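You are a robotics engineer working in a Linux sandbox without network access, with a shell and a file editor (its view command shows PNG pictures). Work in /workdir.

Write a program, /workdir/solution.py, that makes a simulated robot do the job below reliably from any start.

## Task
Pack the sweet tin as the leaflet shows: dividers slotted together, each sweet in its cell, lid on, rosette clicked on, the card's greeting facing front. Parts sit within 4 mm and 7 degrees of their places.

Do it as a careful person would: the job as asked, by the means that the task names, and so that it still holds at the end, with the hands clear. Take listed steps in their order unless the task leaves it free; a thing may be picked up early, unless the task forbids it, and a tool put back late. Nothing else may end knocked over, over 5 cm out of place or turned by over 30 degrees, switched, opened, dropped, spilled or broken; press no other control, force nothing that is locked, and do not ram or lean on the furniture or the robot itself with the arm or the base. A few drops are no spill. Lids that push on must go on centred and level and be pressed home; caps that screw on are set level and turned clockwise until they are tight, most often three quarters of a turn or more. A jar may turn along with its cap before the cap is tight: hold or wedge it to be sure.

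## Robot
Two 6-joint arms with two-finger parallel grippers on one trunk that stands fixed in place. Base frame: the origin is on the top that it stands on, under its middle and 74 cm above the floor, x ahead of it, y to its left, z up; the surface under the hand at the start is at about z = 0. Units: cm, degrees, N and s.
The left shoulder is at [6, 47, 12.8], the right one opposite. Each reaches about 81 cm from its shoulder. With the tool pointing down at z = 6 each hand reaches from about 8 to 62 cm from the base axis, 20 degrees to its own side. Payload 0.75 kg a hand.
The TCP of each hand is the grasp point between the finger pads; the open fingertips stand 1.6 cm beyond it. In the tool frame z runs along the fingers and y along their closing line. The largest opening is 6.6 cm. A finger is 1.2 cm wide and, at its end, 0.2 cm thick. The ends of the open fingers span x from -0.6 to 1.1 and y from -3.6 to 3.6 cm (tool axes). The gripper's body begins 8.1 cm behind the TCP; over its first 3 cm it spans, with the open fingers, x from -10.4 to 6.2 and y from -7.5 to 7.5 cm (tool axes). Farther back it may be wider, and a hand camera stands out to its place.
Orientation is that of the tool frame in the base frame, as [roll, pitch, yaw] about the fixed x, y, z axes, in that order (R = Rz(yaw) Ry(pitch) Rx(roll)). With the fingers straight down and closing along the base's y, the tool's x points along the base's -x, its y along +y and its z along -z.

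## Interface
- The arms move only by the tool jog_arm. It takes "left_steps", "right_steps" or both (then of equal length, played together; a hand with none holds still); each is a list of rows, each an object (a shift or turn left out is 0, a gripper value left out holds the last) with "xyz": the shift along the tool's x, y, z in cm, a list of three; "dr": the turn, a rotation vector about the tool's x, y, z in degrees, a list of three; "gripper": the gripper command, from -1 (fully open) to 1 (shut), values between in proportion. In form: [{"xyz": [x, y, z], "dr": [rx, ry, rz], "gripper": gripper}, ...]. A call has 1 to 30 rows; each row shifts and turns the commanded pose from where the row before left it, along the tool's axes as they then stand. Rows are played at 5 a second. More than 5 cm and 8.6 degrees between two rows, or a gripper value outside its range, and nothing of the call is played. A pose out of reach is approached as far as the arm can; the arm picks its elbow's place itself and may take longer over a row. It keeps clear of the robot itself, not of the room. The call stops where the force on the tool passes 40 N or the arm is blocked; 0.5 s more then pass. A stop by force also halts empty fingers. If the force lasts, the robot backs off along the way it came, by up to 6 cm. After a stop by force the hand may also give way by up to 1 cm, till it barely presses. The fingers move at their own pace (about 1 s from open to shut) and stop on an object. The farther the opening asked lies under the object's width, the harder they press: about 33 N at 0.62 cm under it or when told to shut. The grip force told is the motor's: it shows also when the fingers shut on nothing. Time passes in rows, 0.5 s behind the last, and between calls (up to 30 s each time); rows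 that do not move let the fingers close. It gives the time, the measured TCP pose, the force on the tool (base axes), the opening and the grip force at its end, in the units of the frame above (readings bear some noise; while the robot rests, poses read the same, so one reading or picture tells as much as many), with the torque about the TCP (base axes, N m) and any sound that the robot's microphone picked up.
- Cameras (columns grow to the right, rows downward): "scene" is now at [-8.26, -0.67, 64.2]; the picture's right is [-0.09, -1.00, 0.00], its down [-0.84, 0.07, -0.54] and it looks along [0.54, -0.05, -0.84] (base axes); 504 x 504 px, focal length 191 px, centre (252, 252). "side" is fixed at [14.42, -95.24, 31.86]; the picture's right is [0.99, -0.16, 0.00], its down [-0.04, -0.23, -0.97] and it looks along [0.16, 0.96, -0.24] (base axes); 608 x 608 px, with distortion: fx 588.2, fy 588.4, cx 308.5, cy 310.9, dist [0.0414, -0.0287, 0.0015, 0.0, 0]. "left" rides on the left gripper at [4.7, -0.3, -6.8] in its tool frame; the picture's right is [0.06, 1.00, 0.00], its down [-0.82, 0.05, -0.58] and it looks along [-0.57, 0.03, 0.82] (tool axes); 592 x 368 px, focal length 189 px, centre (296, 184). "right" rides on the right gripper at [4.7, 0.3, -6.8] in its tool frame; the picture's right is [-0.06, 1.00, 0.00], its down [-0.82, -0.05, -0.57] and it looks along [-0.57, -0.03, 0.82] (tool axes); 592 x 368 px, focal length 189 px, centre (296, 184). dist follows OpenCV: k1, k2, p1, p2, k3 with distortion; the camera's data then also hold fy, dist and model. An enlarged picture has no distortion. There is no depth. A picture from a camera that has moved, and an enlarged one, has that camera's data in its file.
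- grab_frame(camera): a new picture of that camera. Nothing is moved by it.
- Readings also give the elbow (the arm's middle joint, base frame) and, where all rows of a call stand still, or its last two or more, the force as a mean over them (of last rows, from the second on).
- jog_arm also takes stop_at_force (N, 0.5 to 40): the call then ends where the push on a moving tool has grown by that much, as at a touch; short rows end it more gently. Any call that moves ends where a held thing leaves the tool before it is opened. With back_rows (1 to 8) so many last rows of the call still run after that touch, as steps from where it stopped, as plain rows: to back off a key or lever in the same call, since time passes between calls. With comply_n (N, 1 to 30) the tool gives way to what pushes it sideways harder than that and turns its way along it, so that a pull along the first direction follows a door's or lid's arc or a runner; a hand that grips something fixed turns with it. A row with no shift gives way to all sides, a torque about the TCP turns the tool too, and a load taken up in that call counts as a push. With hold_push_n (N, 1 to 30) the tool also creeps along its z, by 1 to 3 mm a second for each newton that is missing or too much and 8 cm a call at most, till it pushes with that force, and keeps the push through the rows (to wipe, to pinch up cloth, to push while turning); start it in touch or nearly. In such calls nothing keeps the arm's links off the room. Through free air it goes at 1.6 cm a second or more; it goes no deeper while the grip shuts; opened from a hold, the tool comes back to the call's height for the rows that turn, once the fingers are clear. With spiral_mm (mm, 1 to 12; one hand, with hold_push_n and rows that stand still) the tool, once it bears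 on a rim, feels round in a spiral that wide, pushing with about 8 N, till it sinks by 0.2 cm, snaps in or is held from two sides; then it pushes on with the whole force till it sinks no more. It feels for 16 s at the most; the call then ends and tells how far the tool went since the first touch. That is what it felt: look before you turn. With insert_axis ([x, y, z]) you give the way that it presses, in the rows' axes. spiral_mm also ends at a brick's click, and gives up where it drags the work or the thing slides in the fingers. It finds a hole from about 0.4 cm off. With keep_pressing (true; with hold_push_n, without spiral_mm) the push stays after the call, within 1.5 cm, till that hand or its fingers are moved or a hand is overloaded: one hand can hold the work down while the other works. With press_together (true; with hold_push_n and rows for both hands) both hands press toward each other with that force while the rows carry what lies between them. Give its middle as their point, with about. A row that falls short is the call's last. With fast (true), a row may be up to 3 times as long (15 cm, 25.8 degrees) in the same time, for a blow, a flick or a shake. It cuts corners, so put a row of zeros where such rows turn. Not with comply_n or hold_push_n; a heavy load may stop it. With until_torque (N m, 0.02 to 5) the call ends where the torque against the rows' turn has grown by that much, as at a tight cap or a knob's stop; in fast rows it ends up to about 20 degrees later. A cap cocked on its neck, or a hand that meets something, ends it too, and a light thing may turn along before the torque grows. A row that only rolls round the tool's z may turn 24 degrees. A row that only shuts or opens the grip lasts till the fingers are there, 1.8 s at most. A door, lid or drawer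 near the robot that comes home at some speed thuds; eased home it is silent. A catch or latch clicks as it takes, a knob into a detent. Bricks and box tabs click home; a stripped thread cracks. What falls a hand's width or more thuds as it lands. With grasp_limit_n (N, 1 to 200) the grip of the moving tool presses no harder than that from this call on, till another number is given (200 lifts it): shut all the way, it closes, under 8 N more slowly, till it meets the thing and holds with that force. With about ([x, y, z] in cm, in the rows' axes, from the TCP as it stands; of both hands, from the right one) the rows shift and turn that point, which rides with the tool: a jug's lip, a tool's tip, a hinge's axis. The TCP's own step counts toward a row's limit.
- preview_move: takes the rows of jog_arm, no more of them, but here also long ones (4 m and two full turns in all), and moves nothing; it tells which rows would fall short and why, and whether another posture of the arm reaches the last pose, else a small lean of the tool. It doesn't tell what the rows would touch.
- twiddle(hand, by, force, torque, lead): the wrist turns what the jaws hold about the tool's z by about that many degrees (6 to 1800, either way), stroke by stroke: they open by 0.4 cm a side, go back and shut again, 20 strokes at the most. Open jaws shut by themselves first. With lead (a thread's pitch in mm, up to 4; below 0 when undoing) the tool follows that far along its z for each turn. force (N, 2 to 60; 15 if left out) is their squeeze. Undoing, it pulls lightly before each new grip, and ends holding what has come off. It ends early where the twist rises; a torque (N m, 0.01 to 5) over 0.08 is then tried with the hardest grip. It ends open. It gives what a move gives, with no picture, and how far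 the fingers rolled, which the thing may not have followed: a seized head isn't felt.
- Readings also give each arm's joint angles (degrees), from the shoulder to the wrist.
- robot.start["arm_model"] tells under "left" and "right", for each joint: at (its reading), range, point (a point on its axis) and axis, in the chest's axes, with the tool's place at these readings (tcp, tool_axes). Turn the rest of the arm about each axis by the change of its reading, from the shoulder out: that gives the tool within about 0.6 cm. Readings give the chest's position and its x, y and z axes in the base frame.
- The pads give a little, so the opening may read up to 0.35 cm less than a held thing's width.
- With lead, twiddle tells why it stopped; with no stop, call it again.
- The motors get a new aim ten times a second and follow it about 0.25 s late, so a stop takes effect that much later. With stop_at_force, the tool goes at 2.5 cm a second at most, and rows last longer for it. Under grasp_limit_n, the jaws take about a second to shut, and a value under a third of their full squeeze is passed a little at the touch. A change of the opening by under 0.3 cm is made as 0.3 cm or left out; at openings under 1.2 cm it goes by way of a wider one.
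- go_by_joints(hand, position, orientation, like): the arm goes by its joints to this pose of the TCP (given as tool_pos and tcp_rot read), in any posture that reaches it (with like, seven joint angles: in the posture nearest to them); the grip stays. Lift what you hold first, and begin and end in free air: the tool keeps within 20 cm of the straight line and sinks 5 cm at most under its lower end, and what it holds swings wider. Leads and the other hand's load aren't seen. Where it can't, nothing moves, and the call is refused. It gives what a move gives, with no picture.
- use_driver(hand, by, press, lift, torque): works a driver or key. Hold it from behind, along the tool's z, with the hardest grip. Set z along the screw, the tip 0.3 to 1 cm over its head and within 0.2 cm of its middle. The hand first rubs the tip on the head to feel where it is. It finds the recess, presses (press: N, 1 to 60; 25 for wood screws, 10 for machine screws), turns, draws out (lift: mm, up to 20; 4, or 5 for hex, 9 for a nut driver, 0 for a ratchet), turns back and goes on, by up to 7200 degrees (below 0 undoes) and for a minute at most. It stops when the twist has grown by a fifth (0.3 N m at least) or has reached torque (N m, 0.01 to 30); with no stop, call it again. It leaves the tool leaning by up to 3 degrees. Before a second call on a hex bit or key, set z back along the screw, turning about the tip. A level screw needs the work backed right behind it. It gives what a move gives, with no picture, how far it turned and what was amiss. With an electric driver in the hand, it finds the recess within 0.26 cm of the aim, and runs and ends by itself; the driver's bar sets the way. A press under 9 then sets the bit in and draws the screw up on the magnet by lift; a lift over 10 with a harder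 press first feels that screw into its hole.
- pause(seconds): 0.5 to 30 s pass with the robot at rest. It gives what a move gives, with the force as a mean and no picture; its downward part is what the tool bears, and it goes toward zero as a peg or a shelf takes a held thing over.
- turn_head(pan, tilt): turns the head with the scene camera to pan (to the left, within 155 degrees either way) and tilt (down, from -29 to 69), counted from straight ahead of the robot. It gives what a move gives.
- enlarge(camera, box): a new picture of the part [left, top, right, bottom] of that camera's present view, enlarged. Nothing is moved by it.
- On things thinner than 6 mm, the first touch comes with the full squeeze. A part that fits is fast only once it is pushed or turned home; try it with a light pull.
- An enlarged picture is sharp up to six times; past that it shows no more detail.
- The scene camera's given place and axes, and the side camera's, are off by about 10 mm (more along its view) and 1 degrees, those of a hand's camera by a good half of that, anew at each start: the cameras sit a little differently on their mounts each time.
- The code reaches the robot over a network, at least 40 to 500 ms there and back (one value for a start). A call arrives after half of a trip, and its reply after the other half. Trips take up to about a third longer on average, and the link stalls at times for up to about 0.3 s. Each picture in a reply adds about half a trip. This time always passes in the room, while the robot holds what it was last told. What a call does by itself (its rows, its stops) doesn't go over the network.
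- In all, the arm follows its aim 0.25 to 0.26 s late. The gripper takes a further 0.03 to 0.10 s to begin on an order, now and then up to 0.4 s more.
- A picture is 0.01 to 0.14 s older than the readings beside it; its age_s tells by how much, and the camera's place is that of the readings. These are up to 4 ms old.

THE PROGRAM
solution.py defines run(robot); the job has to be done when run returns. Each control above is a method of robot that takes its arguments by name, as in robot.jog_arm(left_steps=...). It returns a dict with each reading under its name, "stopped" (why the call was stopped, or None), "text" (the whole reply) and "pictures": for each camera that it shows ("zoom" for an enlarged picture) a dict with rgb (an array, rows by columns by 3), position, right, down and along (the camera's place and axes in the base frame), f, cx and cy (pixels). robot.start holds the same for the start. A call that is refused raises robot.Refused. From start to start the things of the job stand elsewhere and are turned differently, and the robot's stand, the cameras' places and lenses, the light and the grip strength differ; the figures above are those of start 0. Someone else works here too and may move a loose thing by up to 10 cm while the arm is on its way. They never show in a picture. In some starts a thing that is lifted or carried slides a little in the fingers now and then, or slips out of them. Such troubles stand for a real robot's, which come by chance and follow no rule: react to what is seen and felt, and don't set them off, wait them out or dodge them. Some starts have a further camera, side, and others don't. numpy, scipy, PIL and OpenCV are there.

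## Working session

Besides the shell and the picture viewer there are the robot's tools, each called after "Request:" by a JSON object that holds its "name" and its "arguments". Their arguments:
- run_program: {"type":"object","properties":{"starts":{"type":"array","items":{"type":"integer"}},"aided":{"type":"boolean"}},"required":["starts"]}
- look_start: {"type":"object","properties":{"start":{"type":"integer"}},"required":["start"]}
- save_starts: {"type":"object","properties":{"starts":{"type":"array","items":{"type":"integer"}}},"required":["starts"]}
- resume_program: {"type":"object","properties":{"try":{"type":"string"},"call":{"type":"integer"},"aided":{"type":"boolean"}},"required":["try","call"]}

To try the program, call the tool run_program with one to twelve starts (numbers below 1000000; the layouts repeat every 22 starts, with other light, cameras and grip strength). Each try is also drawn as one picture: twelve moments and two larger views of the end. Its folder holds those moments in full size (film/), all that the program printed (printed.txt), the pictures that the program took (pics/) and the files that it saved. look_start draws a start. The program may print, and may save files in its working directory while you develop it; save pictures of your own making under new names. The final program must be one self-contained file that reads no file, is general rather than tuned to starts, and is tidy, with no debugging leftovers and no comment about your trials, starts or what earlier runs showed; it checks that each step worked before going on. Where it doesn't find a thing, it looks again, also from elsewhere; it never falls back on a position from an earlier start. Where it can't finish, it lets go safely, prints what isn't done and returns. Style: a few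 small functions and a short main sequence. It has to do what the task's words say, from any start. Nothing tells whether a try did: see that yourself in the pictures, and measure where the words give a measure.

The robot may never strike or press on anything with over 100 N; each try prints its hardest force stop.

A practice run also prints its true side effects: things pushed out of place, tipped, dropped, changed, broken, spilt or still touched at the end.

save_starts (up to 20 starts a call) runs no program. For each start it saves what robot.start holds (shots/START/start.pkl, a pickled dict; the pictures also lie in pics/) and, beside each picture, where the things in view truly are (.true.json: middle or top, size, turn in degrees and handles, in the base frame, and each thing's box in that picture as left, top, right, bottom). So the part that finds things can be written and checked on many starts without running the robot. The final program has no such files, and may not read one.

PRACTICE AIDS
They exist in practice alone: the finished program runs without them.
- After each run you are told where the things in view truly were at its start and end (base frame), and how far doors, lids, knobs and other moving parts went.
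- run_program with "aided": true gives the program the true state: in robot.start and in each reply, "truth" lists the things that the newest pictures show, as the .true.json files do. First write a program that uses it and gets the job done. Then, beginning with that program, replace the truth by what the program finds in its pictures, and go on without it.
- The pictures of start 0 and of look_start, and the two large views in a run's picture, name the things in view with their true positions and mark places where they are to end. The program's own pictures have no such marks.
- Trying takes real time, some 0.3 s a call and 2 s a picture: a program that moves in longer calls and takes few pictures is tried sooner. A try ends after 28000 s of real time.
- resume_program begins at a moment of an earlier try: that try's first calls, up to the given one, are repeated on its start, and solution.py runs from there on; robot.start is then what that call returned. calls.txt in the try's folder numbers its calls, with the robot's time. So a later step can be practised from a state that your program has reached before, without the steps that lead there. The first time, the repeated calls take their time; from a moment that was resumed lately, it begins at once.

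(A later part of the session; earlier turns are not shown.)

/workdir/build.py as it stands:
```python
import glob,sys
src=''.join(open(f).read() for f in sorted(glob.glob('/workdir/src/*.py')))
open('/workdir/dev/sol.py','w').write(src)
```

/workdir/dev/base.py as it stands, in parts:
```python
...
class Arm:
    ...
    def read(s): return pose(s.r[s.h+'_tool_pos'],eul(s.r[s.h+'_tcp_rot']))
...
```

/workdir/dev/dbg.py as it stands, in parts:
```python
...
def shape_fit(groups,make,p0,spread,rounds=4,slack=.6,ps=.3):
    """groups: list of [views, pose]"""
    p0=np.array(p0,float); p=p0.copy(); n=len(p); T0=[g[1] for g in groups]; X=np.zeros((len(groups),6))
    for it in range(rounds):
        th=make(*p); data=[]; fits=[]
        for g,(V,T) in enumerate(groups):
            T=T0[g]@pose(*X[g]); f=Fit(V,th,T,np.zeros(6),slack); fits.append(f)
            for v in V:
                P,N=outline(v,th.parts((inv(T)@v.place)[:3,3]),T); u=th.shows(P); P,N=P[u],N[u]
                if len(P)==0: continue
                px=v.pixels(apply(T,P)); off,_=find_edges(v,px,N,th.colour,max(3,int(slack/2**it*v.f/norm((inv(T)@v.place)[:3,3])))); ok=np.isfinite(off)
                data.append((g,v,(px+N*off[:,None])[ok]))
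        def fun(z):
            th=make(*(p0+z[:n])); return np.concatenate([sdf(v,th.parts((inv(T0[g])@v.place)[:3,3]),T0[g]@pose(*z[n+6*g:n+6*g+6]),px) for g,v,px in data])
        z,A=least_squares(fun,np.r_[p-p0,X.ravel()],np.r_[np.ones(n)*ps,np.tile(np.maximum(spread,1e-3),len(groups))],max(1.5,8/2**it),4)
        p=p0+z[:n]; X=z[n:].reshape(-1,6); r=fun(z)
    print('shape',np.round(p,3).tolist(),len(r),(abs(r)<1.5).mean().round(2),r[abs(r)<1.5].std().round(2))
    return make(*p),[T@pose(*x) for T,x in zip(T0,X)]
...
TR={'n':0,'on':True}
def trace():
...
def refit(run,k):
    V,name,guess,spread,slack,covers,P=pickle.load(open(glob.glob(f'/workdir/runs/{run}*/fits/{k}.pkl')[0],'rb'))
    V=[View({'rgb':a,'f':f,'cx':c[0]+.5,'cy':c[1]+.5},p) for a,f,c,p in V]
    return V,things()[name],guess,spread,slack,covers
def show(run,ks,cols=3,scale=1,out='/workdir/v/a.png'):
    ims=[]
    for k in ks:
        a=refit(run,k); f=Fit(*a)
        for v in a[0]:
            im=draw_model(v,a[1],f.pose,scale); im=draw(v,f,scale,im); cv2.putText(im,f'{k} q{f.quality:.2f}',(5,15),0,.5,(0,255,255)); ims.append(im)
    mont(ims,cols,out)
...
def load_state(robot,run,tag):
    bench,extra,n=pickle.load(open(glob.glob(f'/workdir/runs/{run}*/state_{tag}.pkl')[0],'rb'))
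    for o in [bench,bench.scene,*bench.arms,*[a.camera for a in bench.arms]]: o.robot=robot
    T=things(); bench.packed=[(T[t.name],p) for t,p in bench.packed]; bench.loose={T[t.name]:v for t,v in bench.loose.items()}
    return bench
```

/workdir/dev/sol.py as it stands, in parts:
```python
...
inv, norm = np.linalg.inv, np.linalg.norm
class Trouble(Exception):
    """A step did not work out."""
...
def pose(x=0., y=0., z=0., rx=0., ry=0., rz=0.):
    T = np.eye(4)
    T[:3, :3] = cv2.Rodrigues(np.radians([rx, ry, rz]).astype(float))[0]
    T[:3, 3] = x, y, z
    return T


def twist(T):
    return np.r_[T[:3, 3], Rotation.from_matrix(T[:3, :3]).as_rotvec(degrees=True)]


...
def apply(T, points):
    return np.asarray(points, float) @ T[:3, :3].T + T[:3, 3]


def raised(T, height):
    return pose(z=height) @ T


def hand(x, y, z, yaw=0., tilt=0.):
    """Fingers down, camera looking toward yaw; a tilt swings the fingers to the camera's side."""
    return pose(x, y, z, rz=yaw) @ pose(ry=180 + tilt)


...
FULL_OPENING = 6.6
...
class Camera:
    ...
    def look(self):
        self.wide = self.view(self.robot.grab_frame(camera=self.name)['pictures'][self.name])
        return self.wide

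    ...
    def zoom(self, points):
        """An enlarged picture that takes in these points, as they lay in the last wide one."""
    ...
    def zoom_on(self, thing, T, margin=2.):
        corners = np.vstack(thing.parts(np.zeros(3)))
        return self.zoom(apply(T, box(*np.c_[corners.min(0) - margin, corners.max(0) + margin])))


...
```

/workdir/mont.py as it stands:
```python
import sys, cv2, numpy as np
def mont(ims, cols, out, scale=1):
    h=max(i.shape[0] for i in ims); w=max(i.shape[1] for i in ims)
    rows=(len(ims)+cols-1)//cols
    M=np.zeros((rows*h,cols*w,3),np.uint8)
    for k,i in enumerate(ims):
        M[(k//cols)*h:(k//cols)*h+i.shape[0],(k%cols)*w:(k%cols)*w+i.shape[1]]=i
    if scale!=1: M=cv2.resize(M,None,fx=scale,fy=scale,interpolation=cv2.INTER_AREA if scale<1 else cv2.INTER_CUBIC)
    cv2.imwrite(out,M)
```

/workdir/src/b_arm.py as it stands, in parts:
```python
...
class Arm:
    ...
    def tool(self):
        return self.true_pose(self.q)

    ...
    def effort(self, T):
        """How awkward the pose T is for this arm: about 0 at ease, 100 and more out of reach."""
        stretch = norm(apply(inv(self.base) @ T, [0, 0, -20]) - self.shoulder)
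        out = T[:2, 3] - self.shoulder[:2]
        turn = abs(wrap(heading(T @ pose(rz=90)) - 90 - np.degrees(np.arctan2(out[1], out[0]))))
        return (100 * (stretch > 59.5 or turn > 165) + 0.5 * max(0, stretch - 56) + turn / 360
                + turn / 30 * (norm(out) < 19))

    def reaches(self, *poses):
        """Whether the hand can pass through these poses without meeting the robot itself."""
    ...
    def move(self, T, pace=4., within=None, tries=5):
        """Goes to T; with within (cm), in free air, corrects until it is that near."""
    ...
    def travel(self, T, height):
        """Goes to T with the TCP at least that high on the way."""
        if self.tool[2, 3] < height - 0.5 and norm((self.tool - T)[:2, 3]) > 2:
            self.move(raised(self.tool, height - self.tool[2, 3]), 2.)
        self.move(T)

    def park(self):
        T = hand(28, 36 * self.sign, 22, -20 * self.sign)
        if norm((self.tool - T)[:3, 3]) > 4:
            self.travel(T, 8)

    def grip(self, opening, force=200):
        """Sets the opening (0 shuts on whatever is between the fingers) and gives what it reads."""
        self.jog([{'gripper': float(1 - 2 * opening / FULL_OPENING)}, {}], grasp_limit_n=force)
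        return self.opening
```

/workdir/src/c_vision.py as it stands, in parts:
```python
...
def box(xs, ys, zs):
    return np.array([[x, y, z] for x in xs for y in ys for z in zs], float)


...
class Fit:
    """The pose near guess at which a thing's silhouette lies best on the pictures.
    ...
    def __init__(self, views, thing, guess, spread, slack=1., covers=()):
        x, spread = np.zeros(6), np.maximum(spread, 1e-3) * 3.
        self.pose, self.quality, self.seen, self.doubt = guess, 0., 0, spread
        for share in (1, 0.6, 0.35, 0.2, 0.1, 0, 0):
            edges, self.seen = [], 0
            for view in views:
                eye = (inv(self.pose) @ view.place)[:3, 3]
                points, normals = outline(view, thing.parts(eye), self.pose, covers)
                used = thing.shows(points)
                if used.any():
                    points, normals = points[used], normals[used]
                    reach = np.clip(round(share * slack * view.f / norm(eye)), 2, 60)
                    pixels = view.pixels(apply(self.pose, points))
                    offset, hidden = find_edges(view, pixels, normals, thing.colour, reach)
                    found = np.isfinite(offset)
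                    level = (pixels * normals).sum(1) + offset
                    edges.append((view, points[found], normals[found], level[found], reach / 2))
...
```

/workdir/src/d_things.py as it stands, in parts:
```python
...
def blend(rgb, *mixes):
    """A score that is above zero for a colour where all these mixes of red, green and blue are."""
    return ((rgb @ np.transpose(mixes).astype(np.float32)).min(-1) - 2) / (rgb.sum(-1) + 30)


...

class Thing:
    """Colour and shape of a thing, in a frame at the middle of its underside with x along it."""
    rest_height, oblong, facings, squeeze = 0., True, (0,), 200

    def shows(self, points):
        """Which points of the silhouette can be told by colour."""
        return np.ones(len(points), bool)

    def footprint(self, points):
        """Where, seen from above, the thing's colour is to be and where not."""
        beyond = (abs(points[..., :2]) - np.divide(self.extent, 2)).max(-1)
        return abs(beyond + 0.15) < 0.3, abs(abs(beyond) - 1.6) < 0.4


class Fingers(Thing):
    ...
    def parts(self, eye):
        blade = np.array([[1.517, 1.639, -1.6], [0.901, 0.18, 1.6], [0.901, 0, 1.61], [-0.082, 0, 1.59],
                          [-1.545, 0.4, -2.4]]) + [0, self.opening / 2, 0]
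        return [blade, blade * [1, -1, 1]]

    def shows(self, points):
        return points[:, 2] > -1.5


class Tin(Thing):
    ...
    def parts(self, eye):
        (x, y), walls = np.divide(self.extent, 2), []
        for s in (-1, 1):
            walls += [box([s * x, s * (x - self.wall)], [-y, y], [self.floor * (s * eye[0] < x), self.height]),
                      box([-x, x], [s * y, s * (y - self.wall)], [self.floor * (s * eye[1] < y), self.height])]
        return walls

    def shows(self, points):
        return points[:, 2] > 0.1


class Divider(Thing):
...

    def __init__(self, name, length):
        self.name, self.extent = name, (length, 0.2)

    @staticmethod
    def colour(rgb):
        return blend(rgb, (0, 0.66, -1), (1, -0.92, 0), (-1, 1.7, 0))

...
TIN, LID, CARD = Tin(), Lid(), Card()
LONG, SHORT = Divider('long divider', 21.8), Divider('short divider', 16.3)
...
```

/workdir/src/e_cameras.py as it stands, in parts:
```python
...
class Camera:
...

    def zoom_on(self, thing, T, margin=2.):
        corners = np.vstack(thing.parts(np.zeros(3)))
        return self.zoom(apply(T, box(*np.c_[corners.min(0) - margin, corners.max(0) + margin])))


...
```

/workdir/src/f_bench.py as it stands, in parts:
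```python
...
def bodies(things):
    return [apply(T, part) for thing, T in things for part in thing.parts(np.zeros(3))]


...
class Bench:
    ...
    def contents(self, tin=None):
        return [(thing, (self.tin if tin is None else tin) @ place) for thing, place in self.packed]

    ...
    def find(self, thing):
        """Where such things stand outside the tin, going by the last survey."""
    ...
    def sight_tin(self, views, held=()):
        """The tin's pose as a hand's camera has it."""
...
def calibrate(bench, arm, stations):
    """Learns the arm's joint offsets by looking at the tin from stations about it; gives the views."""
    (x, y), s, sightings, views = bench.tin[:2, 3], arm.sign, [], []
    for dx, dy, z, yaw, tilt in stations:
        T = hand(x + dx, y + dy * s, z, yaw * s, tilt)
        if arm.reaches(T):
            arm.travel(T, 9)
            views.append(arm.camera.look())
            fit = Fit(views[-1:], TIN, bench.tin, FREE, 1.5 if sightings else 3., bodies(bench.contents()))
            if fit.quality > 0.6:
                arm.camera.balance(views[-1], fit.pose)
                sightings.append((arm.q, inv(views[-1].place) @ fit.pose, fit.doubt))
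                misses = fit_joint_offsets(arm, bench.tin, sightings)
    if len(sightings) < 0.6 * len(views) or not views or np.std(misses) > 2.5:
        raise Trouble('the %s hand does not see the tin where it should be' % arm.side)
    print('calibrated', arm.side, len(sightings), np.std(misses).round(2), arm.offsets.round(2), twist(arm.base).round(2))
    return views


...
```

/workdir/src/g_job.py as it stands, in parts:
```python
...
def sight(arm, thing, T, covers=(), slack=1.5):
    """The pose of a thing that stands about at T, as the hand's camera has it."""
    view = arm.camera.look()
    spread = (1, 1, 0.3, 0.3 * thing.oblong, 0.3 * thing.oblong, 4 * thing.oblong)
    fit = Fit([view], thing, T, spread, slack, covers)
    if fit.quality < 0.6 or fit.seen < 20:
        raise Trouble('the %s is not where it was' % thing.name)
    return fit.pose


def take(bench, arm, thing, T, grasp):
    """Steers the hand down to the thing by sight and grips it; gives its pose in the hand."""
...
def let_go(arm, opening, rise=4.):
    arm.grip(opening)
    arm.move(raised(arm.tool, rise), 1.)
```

Request:
{"name": "run_program", "arguments": {"starts": [1,3]}}

```text
start 1: the program ran to its end; ended at 161 s after 96 calls; force stops 0; side effects: none; picture: runs/015_start1/film.png
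truly, at the start (base frame, cm): sweet tin middle [36.3, -5.4, 2.3], turned -90.0 degrees; long divider middle [42.8, 25.5, 1.6], turned -90.0 degrees; long divider middle [46.3, 25.5, 1.6], turned -90.0 degrees; short divider middle [20.3, -28.0, 1.6], turned -90.0 degrees; short divider middle [23.7, -28.0, 1.6], turned -90.0 degrees; short divider middle [27.1, -28.0, 1.6], turned -90.0 degrees; carrot barfi middle [14.6, 28.6, 1.7], turned 41.0 degrees; pista peda middle [9.3, 18.5, 1.7], turned 176.0 degrees; coconut laddoo middle [21.8, 15.0, 2.1], turned 98.0 degrees; carrot barfi middle [22.9, 36.4, 2.1], turned -42.0 degrees; besan laddoo middle [22.4, 26.5, 2.1], turned 116.0 degrees; carrot barfi middle [35.8, 36.0, 2.1], turned 51.0 degrees; besan laddoo middle [28.8, 29.0, 2.1], turned 145.0 degrees; pista peda middle [6.3, 32.1, 1.7], turned -78.0 degrees; coconut laddoo middle [28.8, 15.0, 2.1], turned 4.0 degrees; besan laddoo middle [35.8, 29.0, 2.1], turned 98.0 degrees
truly, at the end (base frame, cm): sweet tin middle [20.4, -2.6, 2.3], turned -91.0 degrees; long divider middle [42.8, 25.5, 1.6], turned -90.0 degrees; long divider middle [46.3, 25.5, 1.6], turned -90.0 degrees; short divider middle [20.3, -28.0, 1.6], turned -90.0 degrees; short divider middle [23.7, -28.0, 1.6], turned -90.0 degrees; short divider middle [27.1, -28.0, 1.6], turned -90.0 degrees; carrot barfi middle [14.6, 28.6, 1.7], turned 41.0 degrees; pista peda middle [9.3, 18.5, 1.7], turned 176.0 degrees; coconut laddoo middle [21.8, 15.0, 2.1], turned 98.0 degrees; carrot barfi middle [22.9, 36.4, 2.1], turned -42.0 degrees; besan laddoo middle [22.4, 26.5, 2.1], turned 116.0 degrees; carrot barfi middle [35.8, 36.0, 2.1], turned 51.0 degrees; besan laddoo middle [28.8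, 29.0, 2.1], turned 145.0 degrees; pista peda middle [6.3, 32.1, 1.7], turned -78.0 degrees; coconut laddoo middle [28.8, 15.0, 2.1], turned 4.0 degrees; besan laddoo middle [35.8, 29.0, 2.1], turned 98.0 degrees
  #1 tin q0.88 n571 d [ 0.1  -0.43  0.5   0.03  0.42  0.42] +- [0.01 0.02 0.03 0.04 0.08 0.05]
tin [35.93 -4.7   0.    0.    0.   90.42] goal [20.  -1.4  0.   0.   0.  90. ]
  #2 tin q0.91 n174 d [ 0.53  0.38  0.91  0.27 -2.97 -0.93] +- [0.04 0.06 0.08 0.24 0.33 0.22]
  #3 tin q0.91 n230 d [-0.14 -0.03  0.2   0.5   0.65  0.3 ] +- [0.02 0.03 0.03 0.25 0.16 0.11]
  #4 tin q0.98 n153 d [ 0.07 -0.1  -0.17 -0.74 -0.71  0.41] +- [0.08 0.07 0.08 0.29 0.21 0.2 ]
calibrated right 3 1.16 [ 0.    0.92  0.26 -1.55  1.06  0.32] [-0.03  0.46  0.03  0.    0.    0.53]
  #5 tin q0.97 n232 d [ 0.27 -0.09 -0.31 -0.9  -0.2   0.11] +- [0.07 0.02 0.04 0.21 0.16 0.12]
  #6 tin q0.95 n191 d [-0.14  0.05  0.09  0.29 -0.01  0.06] +- [0.1  0.03 0.05 0.22 0.18 0.11]
  #7 tin q0.99 n143 d [-0.15  0.06  0.08  0.27 -0.05  0.03] +- [0.13 0.03 0.06 0.26 0.28 0.11]
took tin 0.3 [-0.21  0.01  0.18  0.09 -0.01 -0.03]
  #8 tin q0.88 n598 d [ 0.13 -0.78 -0.   -0.05  0.06  2.01] +- [0.01 0.01 0.03 0.06 0.1  0.05]
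tin [20.08 -2.02  0.    0.    0.   89.01]
  #9 tin q0.84 n263 d [-0.98 -1.51  0.11 -5.47 -0.18  1.29] +- [0.01 0.02 0.02 0.26 0.08 0.14]
  #10 tin q0.95 n193 d [-0.05 -0.04  0.03  1.2  -0.14 -0.82] +- [0.03 0.02 0.03 0.3  0.11 0.16]
  #11 tin q0.94 n319 d [ 0.08  0.03  0.05  0.4   0.07 -0.35] +- [0.02 0.01 0.01 0.12 0.2  0.07]
  #12 tin q0.96 n383 d [-0.03  0.07  0.08  0.5  -0.81 -0.07] +- [0.01 0.01 0.01 0.17 0.1  0.06]
  #13 tin q0.91 n224 d [-0.01 -0.04  0.01  0.26 -0.13  0.07] +- [0.02 0.02 0.03 0.16 0.24 0.1 ]
  #14 tin q0.96 n139 d [-0.   -0.03 -0.03 -0.14  0.05 -0.04] +- [0.27 0.14 0.22 0.4  0.47 0.38]
calibrated left 6 0.96 [ 0.    0.25 -0.01  4.42  0.97 -3.66] [ 1.18  0.61 -0.01  0.    0.    2.03]
  #15 tin q0.88 n347 d [ 0.12  0.01 -0.03 -0.33 -0.28  0.12] +- [0.01 0.01 0.02 0.29 0.09 0.07]
  #16 tin q0.91 n170 d [ 0.11 -0.06 -0.15  0.58 -0.65  0.19] +- [0.03 0.03 0.03 0.42 0.13 0.21]
  #17 tin q0.88 n324 d [ 0.05  0.12  0.03 -0.06 -0.11 -0.1 ] +- [0.02 0.01 0.01 0.15 0.22 0.06]
  #18 tin q0.95 n260 d [-0.01 -0.3  -0.01 -0.22  0.15 -0.  ] +- [0.01 0.01 0.02 0.23 0.12 0.07]
  #19 tin q0.88 n190 d [-0.15  0.11 -0.29  1.1  -0.8  -0.17] +- [0.02 0.03 0.07 0.37 0.41 0.11]
  #20 tin q0.87 n99 d [ 0.01 -0.06  0.01  0.22 -0.1   0.36] +- [0.09 0.03 0.08 0.67 0.2  0.3 ]
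calibrated right 6 1.14 [ 0.    0.91 -0.11 -1.77  1.78  0.33] [-0.01  0.59 -0.02  0.    0.    0.34]
STATE ready call 96

start 3: the program ran to its end; ended at 131 s after 100 calls; force stops 0; side effects: none; picture: runs/015_start3/film.png
truly, at the start (base frame, cm): sweet tin middle [40.2, 1.2, 2.3], turned 3.0 degrees; long divider middle [47.8, 30.5, 1.6], turned -90.0 degrees; long divider middle [51.3, 30.5, 1.6], turned -90.0 degrees; short divider middle [25.3, -23.0, 1.6], turned -90.0 degrees; short divider middle [28.7, -23.0, 1.6], turned -90.0 degrees; short divider middle [32.1, -23.0, 1.6], turned -90.0 degrees; carrot barfi middle [33.7, 39.1, 2.1], turned 152.0 degrees; pista peda middle [18.9, 41.8, 1.7], turned -71.0 degrees; coconut laddoo middle [26.8, 20.0, 2.1], turned 98.0 degrees; carrot barfi middle [12.7, 32.5, 1.7], turned -79.0 degrees; besan laddoo middle [19.0, 35.2, 1.7], turned 119.0 degrees; carrot barfi middle [40.8, 41.0, 2.1], turned 51.0 degrees; besan laddoo middle [32.8, 25.6, 2.1], turned 0.0 degrees; pista peda middle [16.8, 25.3, 1.7], turned 147.0 degrees; coconut laddoo middle [33.8, 20.0, 2.1], turned 4.0 degrees; besan laddoo middle [40.8, 34.0, 2.1], turned 98.0 degrees
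truly, at the end (base frame, cm): sweet tin middle [19.8, 2.1, 2.3], turned 1.0 degrees; long divider middle [47.8, 30.5, 1.6], turned -90.0 degrees; long divider middle [51.3, 30.5, 1.6], turned -90.0 degrees; short divider middle [25.3, -23.0, 1.6], turned -90.0 degrees; short divider middle [28.7, -23.0, 1.6], turned -90.0 degrees; short divider middle [32.1, -23.0, 1.6], turned -90.0 degrees; carrot barfi middle [33.7, 39.1, 2.1], turned 152.0 degrees; pista peda middle [18.9, 41.8, 1.7], turned -71.0 degrees; coconut laddoo middle [26.8, 20.0, 2.1], turned 98.0 degrees; carrot barfi middle [12.7, 32.5, 1.7], turned -79.0 degrees; besan laddoo middle [19.0, 35.2, 1.7], turned 119.0 degrees; carrot barfi middle [40.8, 41.0, 2.1], turned 51.0 degrees; besan laddoo middle [32.8, 25.6, 2.1], turned 0.0 degrees; pista peda middle [16.8, 25.3, 1.7], turned 147.0 degrees; coconut laddoo middle [33.8, 20.0, 2.1], turned 4.0 degrees; besan laddoo middle [40.8, 34.0, 2.1], turned 98.0 degrees
  #1 tin q0.83 n602 d [ 1.14 -0.14 -0.21  0.36 -0.43 -0.77] +- [0.02 0.01 0.03 0.08 0.04 0.04]
tin [40.84  1.42  0.    0.    0.    2.22] goal [20.  2.  0.  0.  0.  0.]
  #2 tin q0.89 n122 d [-0.09 -0.53  0.68  0.97 -3.58 -3.69] +- [0.07 0.08 0.12 0.51 0.25 0.22]
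  #3 tin q0.90 n255 d [ 0.09 -0.05  0.01  0.96 -0.49  0.2 ] +- [0.01 0.03 0.03 0.19 0.26 0.12]
  #4 tin q0.94 n136 d [-0.   -0.16 -0.12 -0.2  -0.1  -0.05] +- [0.25 0.17 0.14 0.36 0.46 0.6 ]
calibrated left 3 0.56 [0.   0.28 0.13 4.25 0.02 0.85] [1.91 0.12 0.02 0.   0.   1.85]
  #5 tin q0.67 n215 d [ 0.09  0.06  0.17  0.1   0.21 -0.11] +- [0.02 0.02 0.04 0.22 0.14 0.12]
  #6 tin q0.90 n244 d [ 0.01 -0.2  -0.13  0.37 -0.53  0.18] +- [0.01 0.04 0.03 0.24 0.1  0.07]
  #7 tin q0.81 n233 d [-0.01  0.03 -0.05 -0.64  0.01 -0.08] +- [0.01 0.07 0.04 0.45 0.1  0.06]
took tin 0.27 [-0.03 -0.05  0.12 -0.14  0.77  0.03]
  #8 tin q0.72 n688 d [ 0.49  0.39 -0.04  0.01 -0.2   0.27] +- [0.01 0.01 0.03 0.12 0.06 0.03]
tin [20.39  2.49  0.    0.    0.    0.27]
  #9 tin q0.94 n250 d [-0.   -0.26 -0.    0.31 -0.07  0.01] +- [0.04 0.01 0.01 0.11 0.43 0.12]
  #10 tin q0.94 n174 d [ 0.01  0.1   0.07 -0.21 -0.7  -0.24] +- [0.02 0.04 0.04 0.16 0.45 0.26]
  #11 tin q0.88 n309 d [-0.12 -0.1  -0.04 -0.51  0.07  0.1 ] +- [0.02 0.01 0.01 0.18 0.13 0.1 ]
  #12 tin q0.91 n371 d [-0.12 -0.08  0.05 -0.14 -0.49  0.29] +- [0.02 0.01 0.01 0.11 0.14 0.05]
  #13 tin q0.66 n290 d [ 0.06  0.13  0.34  3.29 -1.05  0.05] +- [0.01 0.02 0.03 0.3  0.15 0.09]
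  #14 tin q0.97 n78 d [-0.03 -0.35 -0.25 -0.52 -0.45  0.84] +- [0.1  0.32 0.23 0.4  0.95 1.31]
calibrated left 6 2.13 [0.   0.01 0.62 4.69 0.01 1.69] [2.12 0.57 0.03 0.   0.   0.83]
  #15 tin q0.95 n273 d [-0.05 -0.88 -0.19 -1.71 -3.54  3.15] +- [0.02 0.01 0.01 0.09 0.25 0.09]
  #16 tin q0.96 n178 d [0.05 0.01 0.16 0.3  0.06 0.38] +- [0.03 0.04 0.04 0.14 0.33 0.23]
  #17 tin q0.96 n351 d [-0.04 -0.04 -0.24  0.14  0.88  0.09] +- [0.02 0.01 0.01 0.16 0.11 0.07]
  #18 tin q0.92 n381 d [ 0.01  0.14  0.08 -0.18  0.21 -0.12] +- [0.02 0.01 0.01 0.12 0.17 0.05]
  #19 tin q0.78 n405 d [ 0.03  0.03  0.01 -0.43 -0.18  0.07] +- [0.01 0.01 0.02 0.19 0.1  0.05]
  #20 tin q0.95 n163 d [ 0.35  0.51 -0.41  1.01  0.17  0.2 ] +- [0.06 0.1  0.07 0.18 0.34 0.43]
calibrated right 6 1.64 [ 0.   -0.06  0.01  3.2  -0.38  0.92] [ 1.38  0.61 -0.03  0.    0.   -1.64]
STATE ready call 100
```

```bash
cd /workdir && python - <<'E'
import sys,time; sys.path.insert(0,'dev')
from dbg import *
show('015_start3',[5,13,19,10,16,8],3)
E
```

```text
(no output)
```

View /workdir/v/a.png

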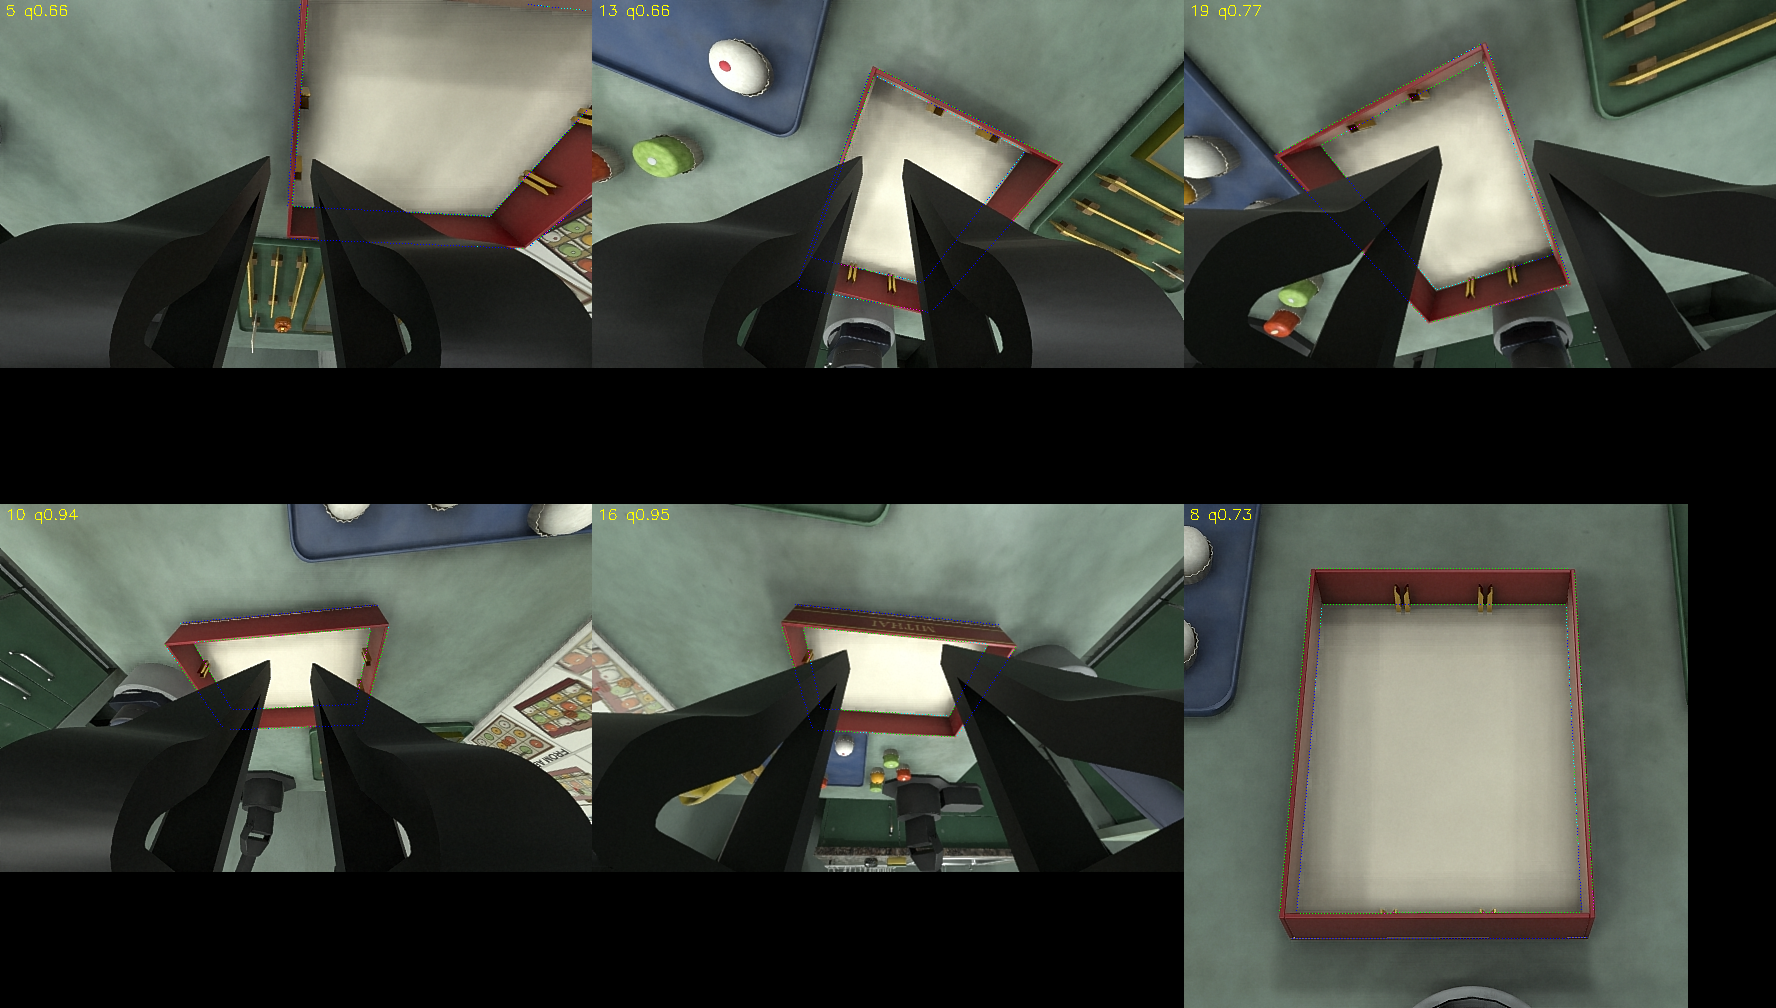

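```bash
cd /workdir && python - <<'E'
p='/workdir/src/d_things.py'; s=open(p).read()
s=s.replace("def shows(self, points):","def shows(self, points, eye):")
s=s.replace("""        return points[:, 2] > 0.1
""","""        across = (abs(points[:, :2]) - np.divide(self.extent, 2)).argmax(1)
        steep = abs(eye - points)[range(len(points)), across] > 0.33 * norm(eye - points, axis=1)
        return (points[:, 2] > 3.9) | (points[:, 2] > 0.1) & steep
""")
s=s.replace("""    def __init__(self, name, length):
        self.name, self.extent = name, (length, 0.2)
""","""    turns, play, heights = (0, 180), (0.3, 0.03, 0.3, 0.3, 3, 0.4), (4.4, 3., 1.5, 0)

    def __init__(self, name, length):
        self.name, self.extent = name, (length, 0.2)
        self.grasps = [pinch(4.2 - length / 2, 1.9, 0, tilt) for tilt in (0, 10, 20, -10)]
""")
s=s.replace("""class Thing:""","""def pinch(x, z, yaw=0., tilt=0., roll=0.):
    \"\"\"The tool's pose when the ends of its pads pinch at that place on a thing.\"\"\"
    return pose(x, 0, z, rz=yaw) @ pose(rx=roll) @ hand(0, 0, 0, 0, tilt) @ pose(x=-0.41, z=-1.1)


class Thing:""",1)
open(p,'w').write(s)
p='/workdir/src/c_vision.py'; s=open(p).read()
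s=s.replace("thing.shows(points)","thing.shows(points, eye)")
open(p,'w').write(s)
p='/workdir/src/f_bench.py'; s=open(p).read()
s=s.replace("""    for dx, dy, z, yaw, tilt in stations:
""","""    arm.grip(FULL_OPENING)
    for dx, dy, z, yaw, tilt in stations:
""")
open(p,'w').write(s)
p='/workdir/dev/dbg.py'; s=open(p).read()
s=s.replace("u=th.shows(P)","u=th.shows(P,(inv(T)@v.place)[:3,3])")
open(p,'w').write(s)
E
cat >> src/g_job.py <<'E'


def plan(bench, thing, sources, place):
    """The easiest way from one of the sources to the place: arm, source, grasp and goal in the tin."""
    options = []
    for arm in bench.arms:
        for grasp in thing.grasps:
            def rank(poses, origin):
                costs = [arm.effort(raised(origin @ T @ grasp, thing.heights[0])) for T in poses]
                return [(costs[k], poses[k]) for k in np.argsort(costs)[:3]]
            picks = rank([T @ pose(rz=turn) for T in sources for turn in thing.turns], np.eye(4))
            puts = rank([place @ pose(rz=turn) for turn in thing.turns], bench.tin)
            lean = 2 * (1 + grasp[2, 2])
            options += [(a + b + lean, arm, T, grasp, goal) for a, T in picks for b, goal in puts if a + b < 100]
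    for _, arm, T, grasp, goal in sorted(options, key=lambda option: option[0])[:12]:
        if all(arm.reaches(raised(P @ grasp, thing.heights[0]), P @ grasp) for P in (T, bench.tin @ goal)):
            return arm, T, grasp, goal
    raise Trouble('no hand can bring the %s to its place' % thing.name)


def put(bench, arm, thing, held, goal):
    """Lowers the held thing to its goal in stages, lining it up by sight at each."""
    tin = bench.tin
    arm.move(raised(arm.tool, 2.), 0.7)
    arm.travel(raised(tin @ goal, thing.heights[0] + 1) @ inv(held), arm.tool[2, 3] + 3.5)
    for height in (thing.heights[0] + 1, thing.heights[0]) + thing.heights:
        arm.move(raised(tin @ goal, height) @ inv(held), 0.6, 0.08)
        views = [arm.camera.look()]
        views.append(arm.camera.zoom(apply(arm.tool @ held, box([0, 12], [-1, 1], [0, 2.4]))))
        tin = bench.sight_tin(views[:1], [(thing, arm.tool @ held)])
        fit = Fit(views, thing, arm.tool @ held, thing.play, 0.4, bodies(bench.contents(tin)))
        held = inv(arm.tool) @ fit.pose
        print('h', height, 'miss', twist(inv(raised(tin @ goal, height)) @ fit.pose), 'held', twist(pose(ry=180) @ held), arm.reply[arm.side + '_ft_force'])
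    let_go(arm, 1.3)
E
cat > dev/exp.py <<'E'
from dbg import *
def main(robot):
    trace()
    b=load_state(robot,'015_start1','ready')
    for th,pl in [(LONG,pose(0,2.75,.2)),(LONG,pose(0,-2.75,.2)),(SHORT,pose(5.5,0,.2,rz=90))]:
        TR['on']=False; src=b.find(th); TR['on']=True
        arm,T,g,goal=plan(b,th,src,pl); print(arm.side,twist(T),twist(goal))
        for a in b.arms:
            if a is not arm: a.park()
        held=take(b,arm,th,T,g)
        put(b,arm,th,held,goal)
        b.packed.append((th,pl)); b.loose[th]=[s for s in src if norm((s-T)[:3,3])>1]
    arm.park(); b.scene.look(); b.scene.zoom_on(TIN,b.tin)
E
python build.py
```

```text
(no output)
```

Request:
{"name": "resume_program", "arguments": {"try": "015_start1", "call": 96}}

```text
start 1: the program crashed; ended at 174 s after 8 calls; force stops 0; side effects: none; picture: runs/016_start1/film.png
truly, at the start (base frame, cm): sweet tin middle [36.3, -5.4, 2.3], turned -90.0 degrees; long divider middle [42.8, 25.5, 1.6], turned -90.0 degrees; long divider middle [46.3, 25.5, 1.6], turned -90.0 degrees; short divider middle [20.3, -28.0, 1.6], turned -90.0 degrees; short divider middle [23.7, -28.0, 1.6], turned -90.0 degrees; short divider middle [27.1, -28.0, 1.6], turned -90.0 degrees; carrot barfi middle [14.6, 28.6, 1.7], turned 41.0 degrees; pista peda middle [9.3, 18.5, 1.7], turned 176.0 degrees; coconut laddoo middle [21.8, 15.0, 2.1], turned 98.0 degrees; carrot barfi middle [22.9, 36.4, 2.1], turned -42.0 degrees; besan laddoo middle [22.4, 26.5, 2.1], turned 116.0 degrees; carrot barfi middle [35.8, 36.0, 2.1], turned 51.0 degrees; besan laddoo middle [28.8, 29.0, 2.1], turned 145.0 degrees; pista peda middle [6.3, 32.1, 1.7], turned -78.0 degrees; coconut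 laddoo middle [28.8, 15.0, 2.1], turned 4.0 degrees; besan laddoo middle [35.8, 29.0, 2.1], turned 98.0 degrees
truly, at the end (base frame, cm): sweet tin middle [20.4, -2.6, 2.3], turned -91.0 degrees; long divider middle [42.8, 25.5, 1.6], turned -90.0 degrees; long divider middle [46.3, 25.5, 1.6], turned -90.0 degrees; short divider middle [20.3, -28.0, 1.6], turned -90.0 degrees; short divider middle [23.7, -28.0, 1.6], turned -90.0 degrees; short divider middle [27.1, -28.0, 1.6], turned -90.0 degrees; carrot barfi middle [14.6, 28.6, 1.7], turned 41.0 degrees; pista peda middle [9.3, 18.5, 1.7], turned 176.0 degrees; coconut laddoo middle [21.8, 15.0, 2.1], turned 98.0 degrees; carrot barfi middle [22.9, 36.4, 2.1], turned -42.0 degrees; besan laddoo middle [22.4, 26.5, 2.1], turned 116.0 degrees; carrot barfi middle [35.8, 36.0, 2.1], turned 51.0 degrees; besan laddoo middle [28.8, 29.0, 2.1], turned 145.0 degrees; pista peda middle [6.3, 32.1, 1.7], turned -78.0 degrees; coconut laddoo middle [28.8, 15.0, 2.1], turned 4.0 degrees; besan laddoo middle [35.8, 29.0, 2.1], turned 98.0 degrees
left [ 41.97  26.26   0.29  -0.     0.   -89.59] [  0.     2.75   0.2    0.     0.   180.  ]
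  #1 long divider q0.73 n97 d [-0.13  0.16  0.12 -0.25 -0.01 -0.04] +- [0.06 0.02 0.83 0.56 0.9  0.12]
  #2 long divider q0.55 n115 d [-0.07 -0.02  0.36 -0.    0.   -0.  ] +- [0.06 0.04 0.73 0.83 0.9  0.1 ]
Traceback (most recent call last):
  File "solution.py", line 6, in run
    try: exp.main(robot)
         ~~~~~~~~^^^^^^^
  File "/workdir/dev/exp.py", line 10, in main
    held=take(b,arm,th,T,g)
  File "/workdir/dev/sol.py", line 804, in take
    before, T = T, sight(arm, thing, T)
                   ~~~~~^^^^^^^^^^^^^^^
  File "/workdir/dev/sol.py", line 793, in sight
    raise Trouble('the %s is not where it was' % thing.name)
sol.Trouble: the long divider is not where it was
```

```bash
cd /workdir && python - <<'E'
import sys,time; sys.path.insert(0,'dev')
from dbg import *
show('016',[1,2],1,2)
E
```

```text
(no output)
```

View /workdir/v/a.png

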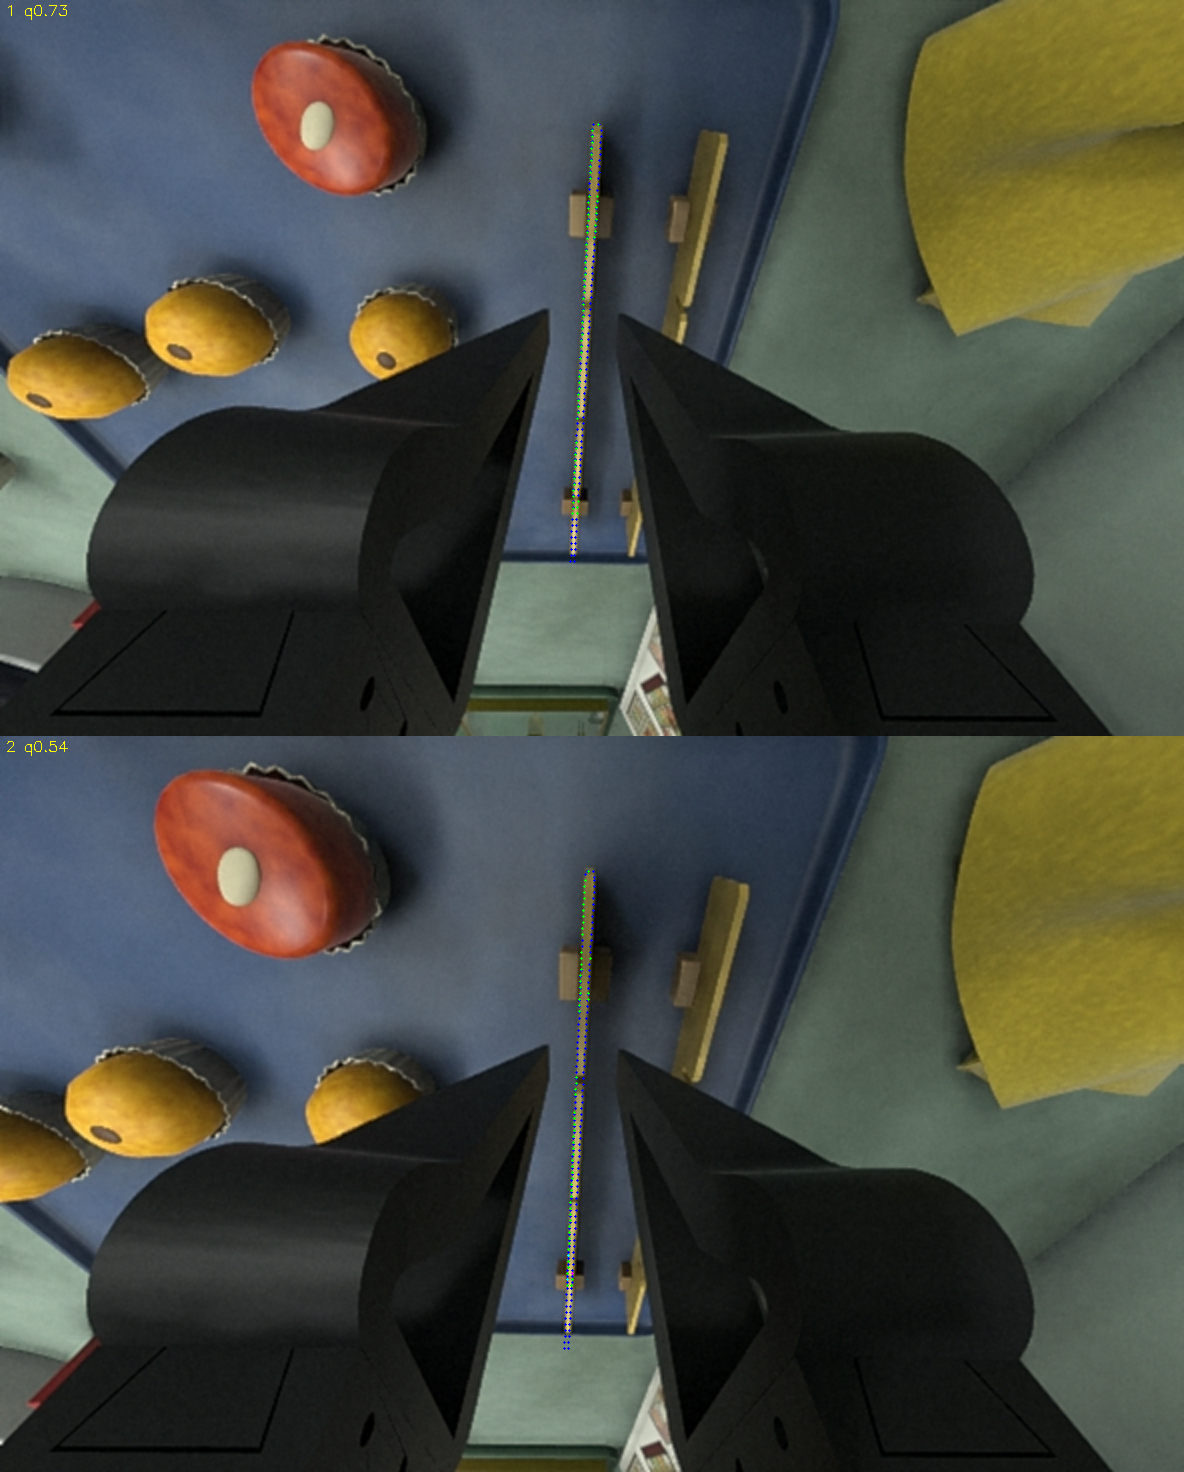

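```bash
cd /workdir && python - <<'E'
p='/workdir/src/d_things.py'; s=open(p).read()
s=s.replace("rest_height, oblong, facings, squeeze = 0., True, (0,), 200","rest_height, oblong, facings, squeeze, details = 0., True, (0,), 200, ()")
s=s.replace("""        self.grasps = [pinch(4.2""","""        self.details = [box([s * length / 2 - 2, s * length / 2 + 2], [-1, 1], [0, 3.5]) for s in (-1, 1)]
        self.grasps = [pinch(4.2""")
s=s.replace("blend(rgb, (0, 0.66, -1), (1, -0.92, 0), (-1, 1.7, 0))","blend(rgb, (0, 0.73, -1), (1, -0.92, 0), (-1, 1.6, 0))")
open(p,'w').write(s)
p='/workdir/src/e_cameras.py'; s=open(p).read()
s=s.replace("""    def zoom_on(""","""    def study(self, thing, T):
        \"\"\"A wide picture, and enlarged ones of the thing's fine parts.\"\"\"
        return [self.look()] + [self.zoom(apply(T, detail)) for detail in thing.details]

    def zoom_on(""")
open(p,'w').write(s)
p='/workdir/src/g_job.py'; s=open(p).read()
s=s.replace("""    view = arm.camera.look()
    spread""","""    views = arm.camera.study(thing, T)
    spread""").replace("Fit([view], thing, T, spread","Fit(views, thing, T, spread")
s=s.replace("""        views = [arm.camera.look()]
        views.append(arm.camera.zoom(apply(arm.tool @ held, box([0, 12], [-1, 1], [0, 2.4]))))
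""","""        views = arm.camera.study(thing, arm.tool @ held)
""")
open(p,'w').write(s)
E
python build.py
```

```text
(no output)
```

Request:
{"name": "resume_program", "arguments": {"try": "015_start1", "call": 96}}

```text
start 1: the program crashed; ended at 171 s after 7 calls; force stops 0; side effects: none; picture: runs/017_start1/film.png
truly, at the start (base frame, cm): sweet tin middle [36.3, -5.4, 2.3], turned -90.0 degrees; long divider middle [42.8, 25.5, 1.6], turned -90.0 degrees; long divider middle [46.3, 25.5, 1.6], turned -90.0 degrees; short divider middle [20.3, -28.0, 1.6], turned -90.0 degrees; short divider middle [23.7, -28.0, 1.6], turned -90.0 degrees; short divider middle [27.1, -28.0, 1.6], turned -90.0 degrees; carrot barfi middle [14.6, 28.6, 1.7], turned 41.0 degrees; pista peda middle [9.3, 18.5, 1.7], turned 176.0 degrees; coconut laddoo middle [21.8, 15.0, 2.1], turned 98.0 degrees; carrot barfi middle [22.9, 36.4, 2.1], turned -42.0 degrees; besan laddoo middle [22.4, 26.5, 2.1], turned 116.0 degrees; carrot barfi middle [35.8, 36.0, 2.1], turned 51.0 degrees; besan laddoo middle [28.8, 29.0, 2.1], turned 145.0 degrees; pista peda middle [6.3, 32.1, 1.7], turned -78.0 degrees; coconut laddoo middle [28.8, 15.0, 2.1], turned 4.0 degrees; besan laddoo middle [35.8, 29.0, 2.1], turned 98.0 degrees
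truly, at the end (base frame, cm): sweet tin middle [20.4, -2.6, 2.3], turned -91.0 degrees; long divider middle [42.8, 25.5, 1.6], turned -90.0 degrees; long divider middle [46.3, 25.5, 1.6], turned -90.0 degrees; short divider middle [20.3, -28.0, 1.6], turned -90.0 degrees; short divider middle [23.7, -28.0, 1.6], turned -90.0 degrees; short divider middle [27.1, -28.0, 1.6], turned -90.0 degrees; carrot barfi middle [14.6, 28.6, 1.7], turned 41.0 degrees; pista peda middle [9.3, 18.5, 1.7], turned 176.0 degrees; coconut laddoo middle [21.8, 15.0, 2.1], turned 98.0 degrees; carrot barfi middle [22.9, 36.4, 2.1], turned -42.0 degrees; besan laddoo middle [22.4, 26.5, 2.1], turned 116.0 degrees; carrot barfi middle [35.8, 36.0, 2.1], turned 51.0 degrees; besan laddoo middle [28.8, 29.0, 2.1], turned 145.0 degrees; pista peda middle [6.3, 32.1, 1.7], turned -78.0 degrees; coconut laddoo middle [28.8, 15.0, 2.1], turned 4.0 degrees; besan laddoo middle [35.8, 29.0, 2.1], turned 98.0 degrees
left [ 41.95  26.25   0.31  -0.     0.   -89.6 ] [  0.     2.75   0.2    0.     0.   180.  ]
  #1 long divider q0.31 n382 d [ 0.58  0.25  0.2  -0.15 -0.26  0.18] +- [2.43 0.02 0.76 0.45 0.89 0.07]
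Traceback (most recent call last):
  File "solution.py", line 6, in run
    try: exp.main(robot)
         ~~~~~~~~^^^^^^^
  File "/workdir/dev/exp.py", line 10, in main
    held=take(b,arm,th,T,g)
  File "/workdir/dev/sol.py", line 809, in take
    before, T = T, sight(arm, thing, T)
                   ~~~~~^^^^^^^^^^^^^^^
  File "/workdir/dev/sol.py", line 798, in sight
    raise Trouble('the %s is not where it was' % thing.name)
sol.Trouble: the long divider is not where it was
```

```bash
cd /workdir && python - <<'E'
import sys,time; sys.path.insert(0,'dev')
from dbg import *
show('017',[1],3,1)
V,th,g,sp,sl,cv=refit('017',1)
print([v.f for v in V], V[1].rgb[150,270:320:3].round())
E
```

```text
[189.1, 695.2, 1130.5] [[71. 82. 93.]
 [70. 80. 92.]
 [69. 78. 90.]
 [70. 82. 92.]
 [70. 81. 91.]
 [70. 79. 89.]
 [69. 80. 91.]
 [72. 83. 95.]
 [72. 83. 93.]
 [70. 81. 92.]
 [69. 81. 92.]
 [68. 80. 91.]
 [67. 78. 90.]
 [68. 79. 92.]
 [69. 78. 89.]
 [66. 75. 87.]
 [65. 75. 84.]]
```

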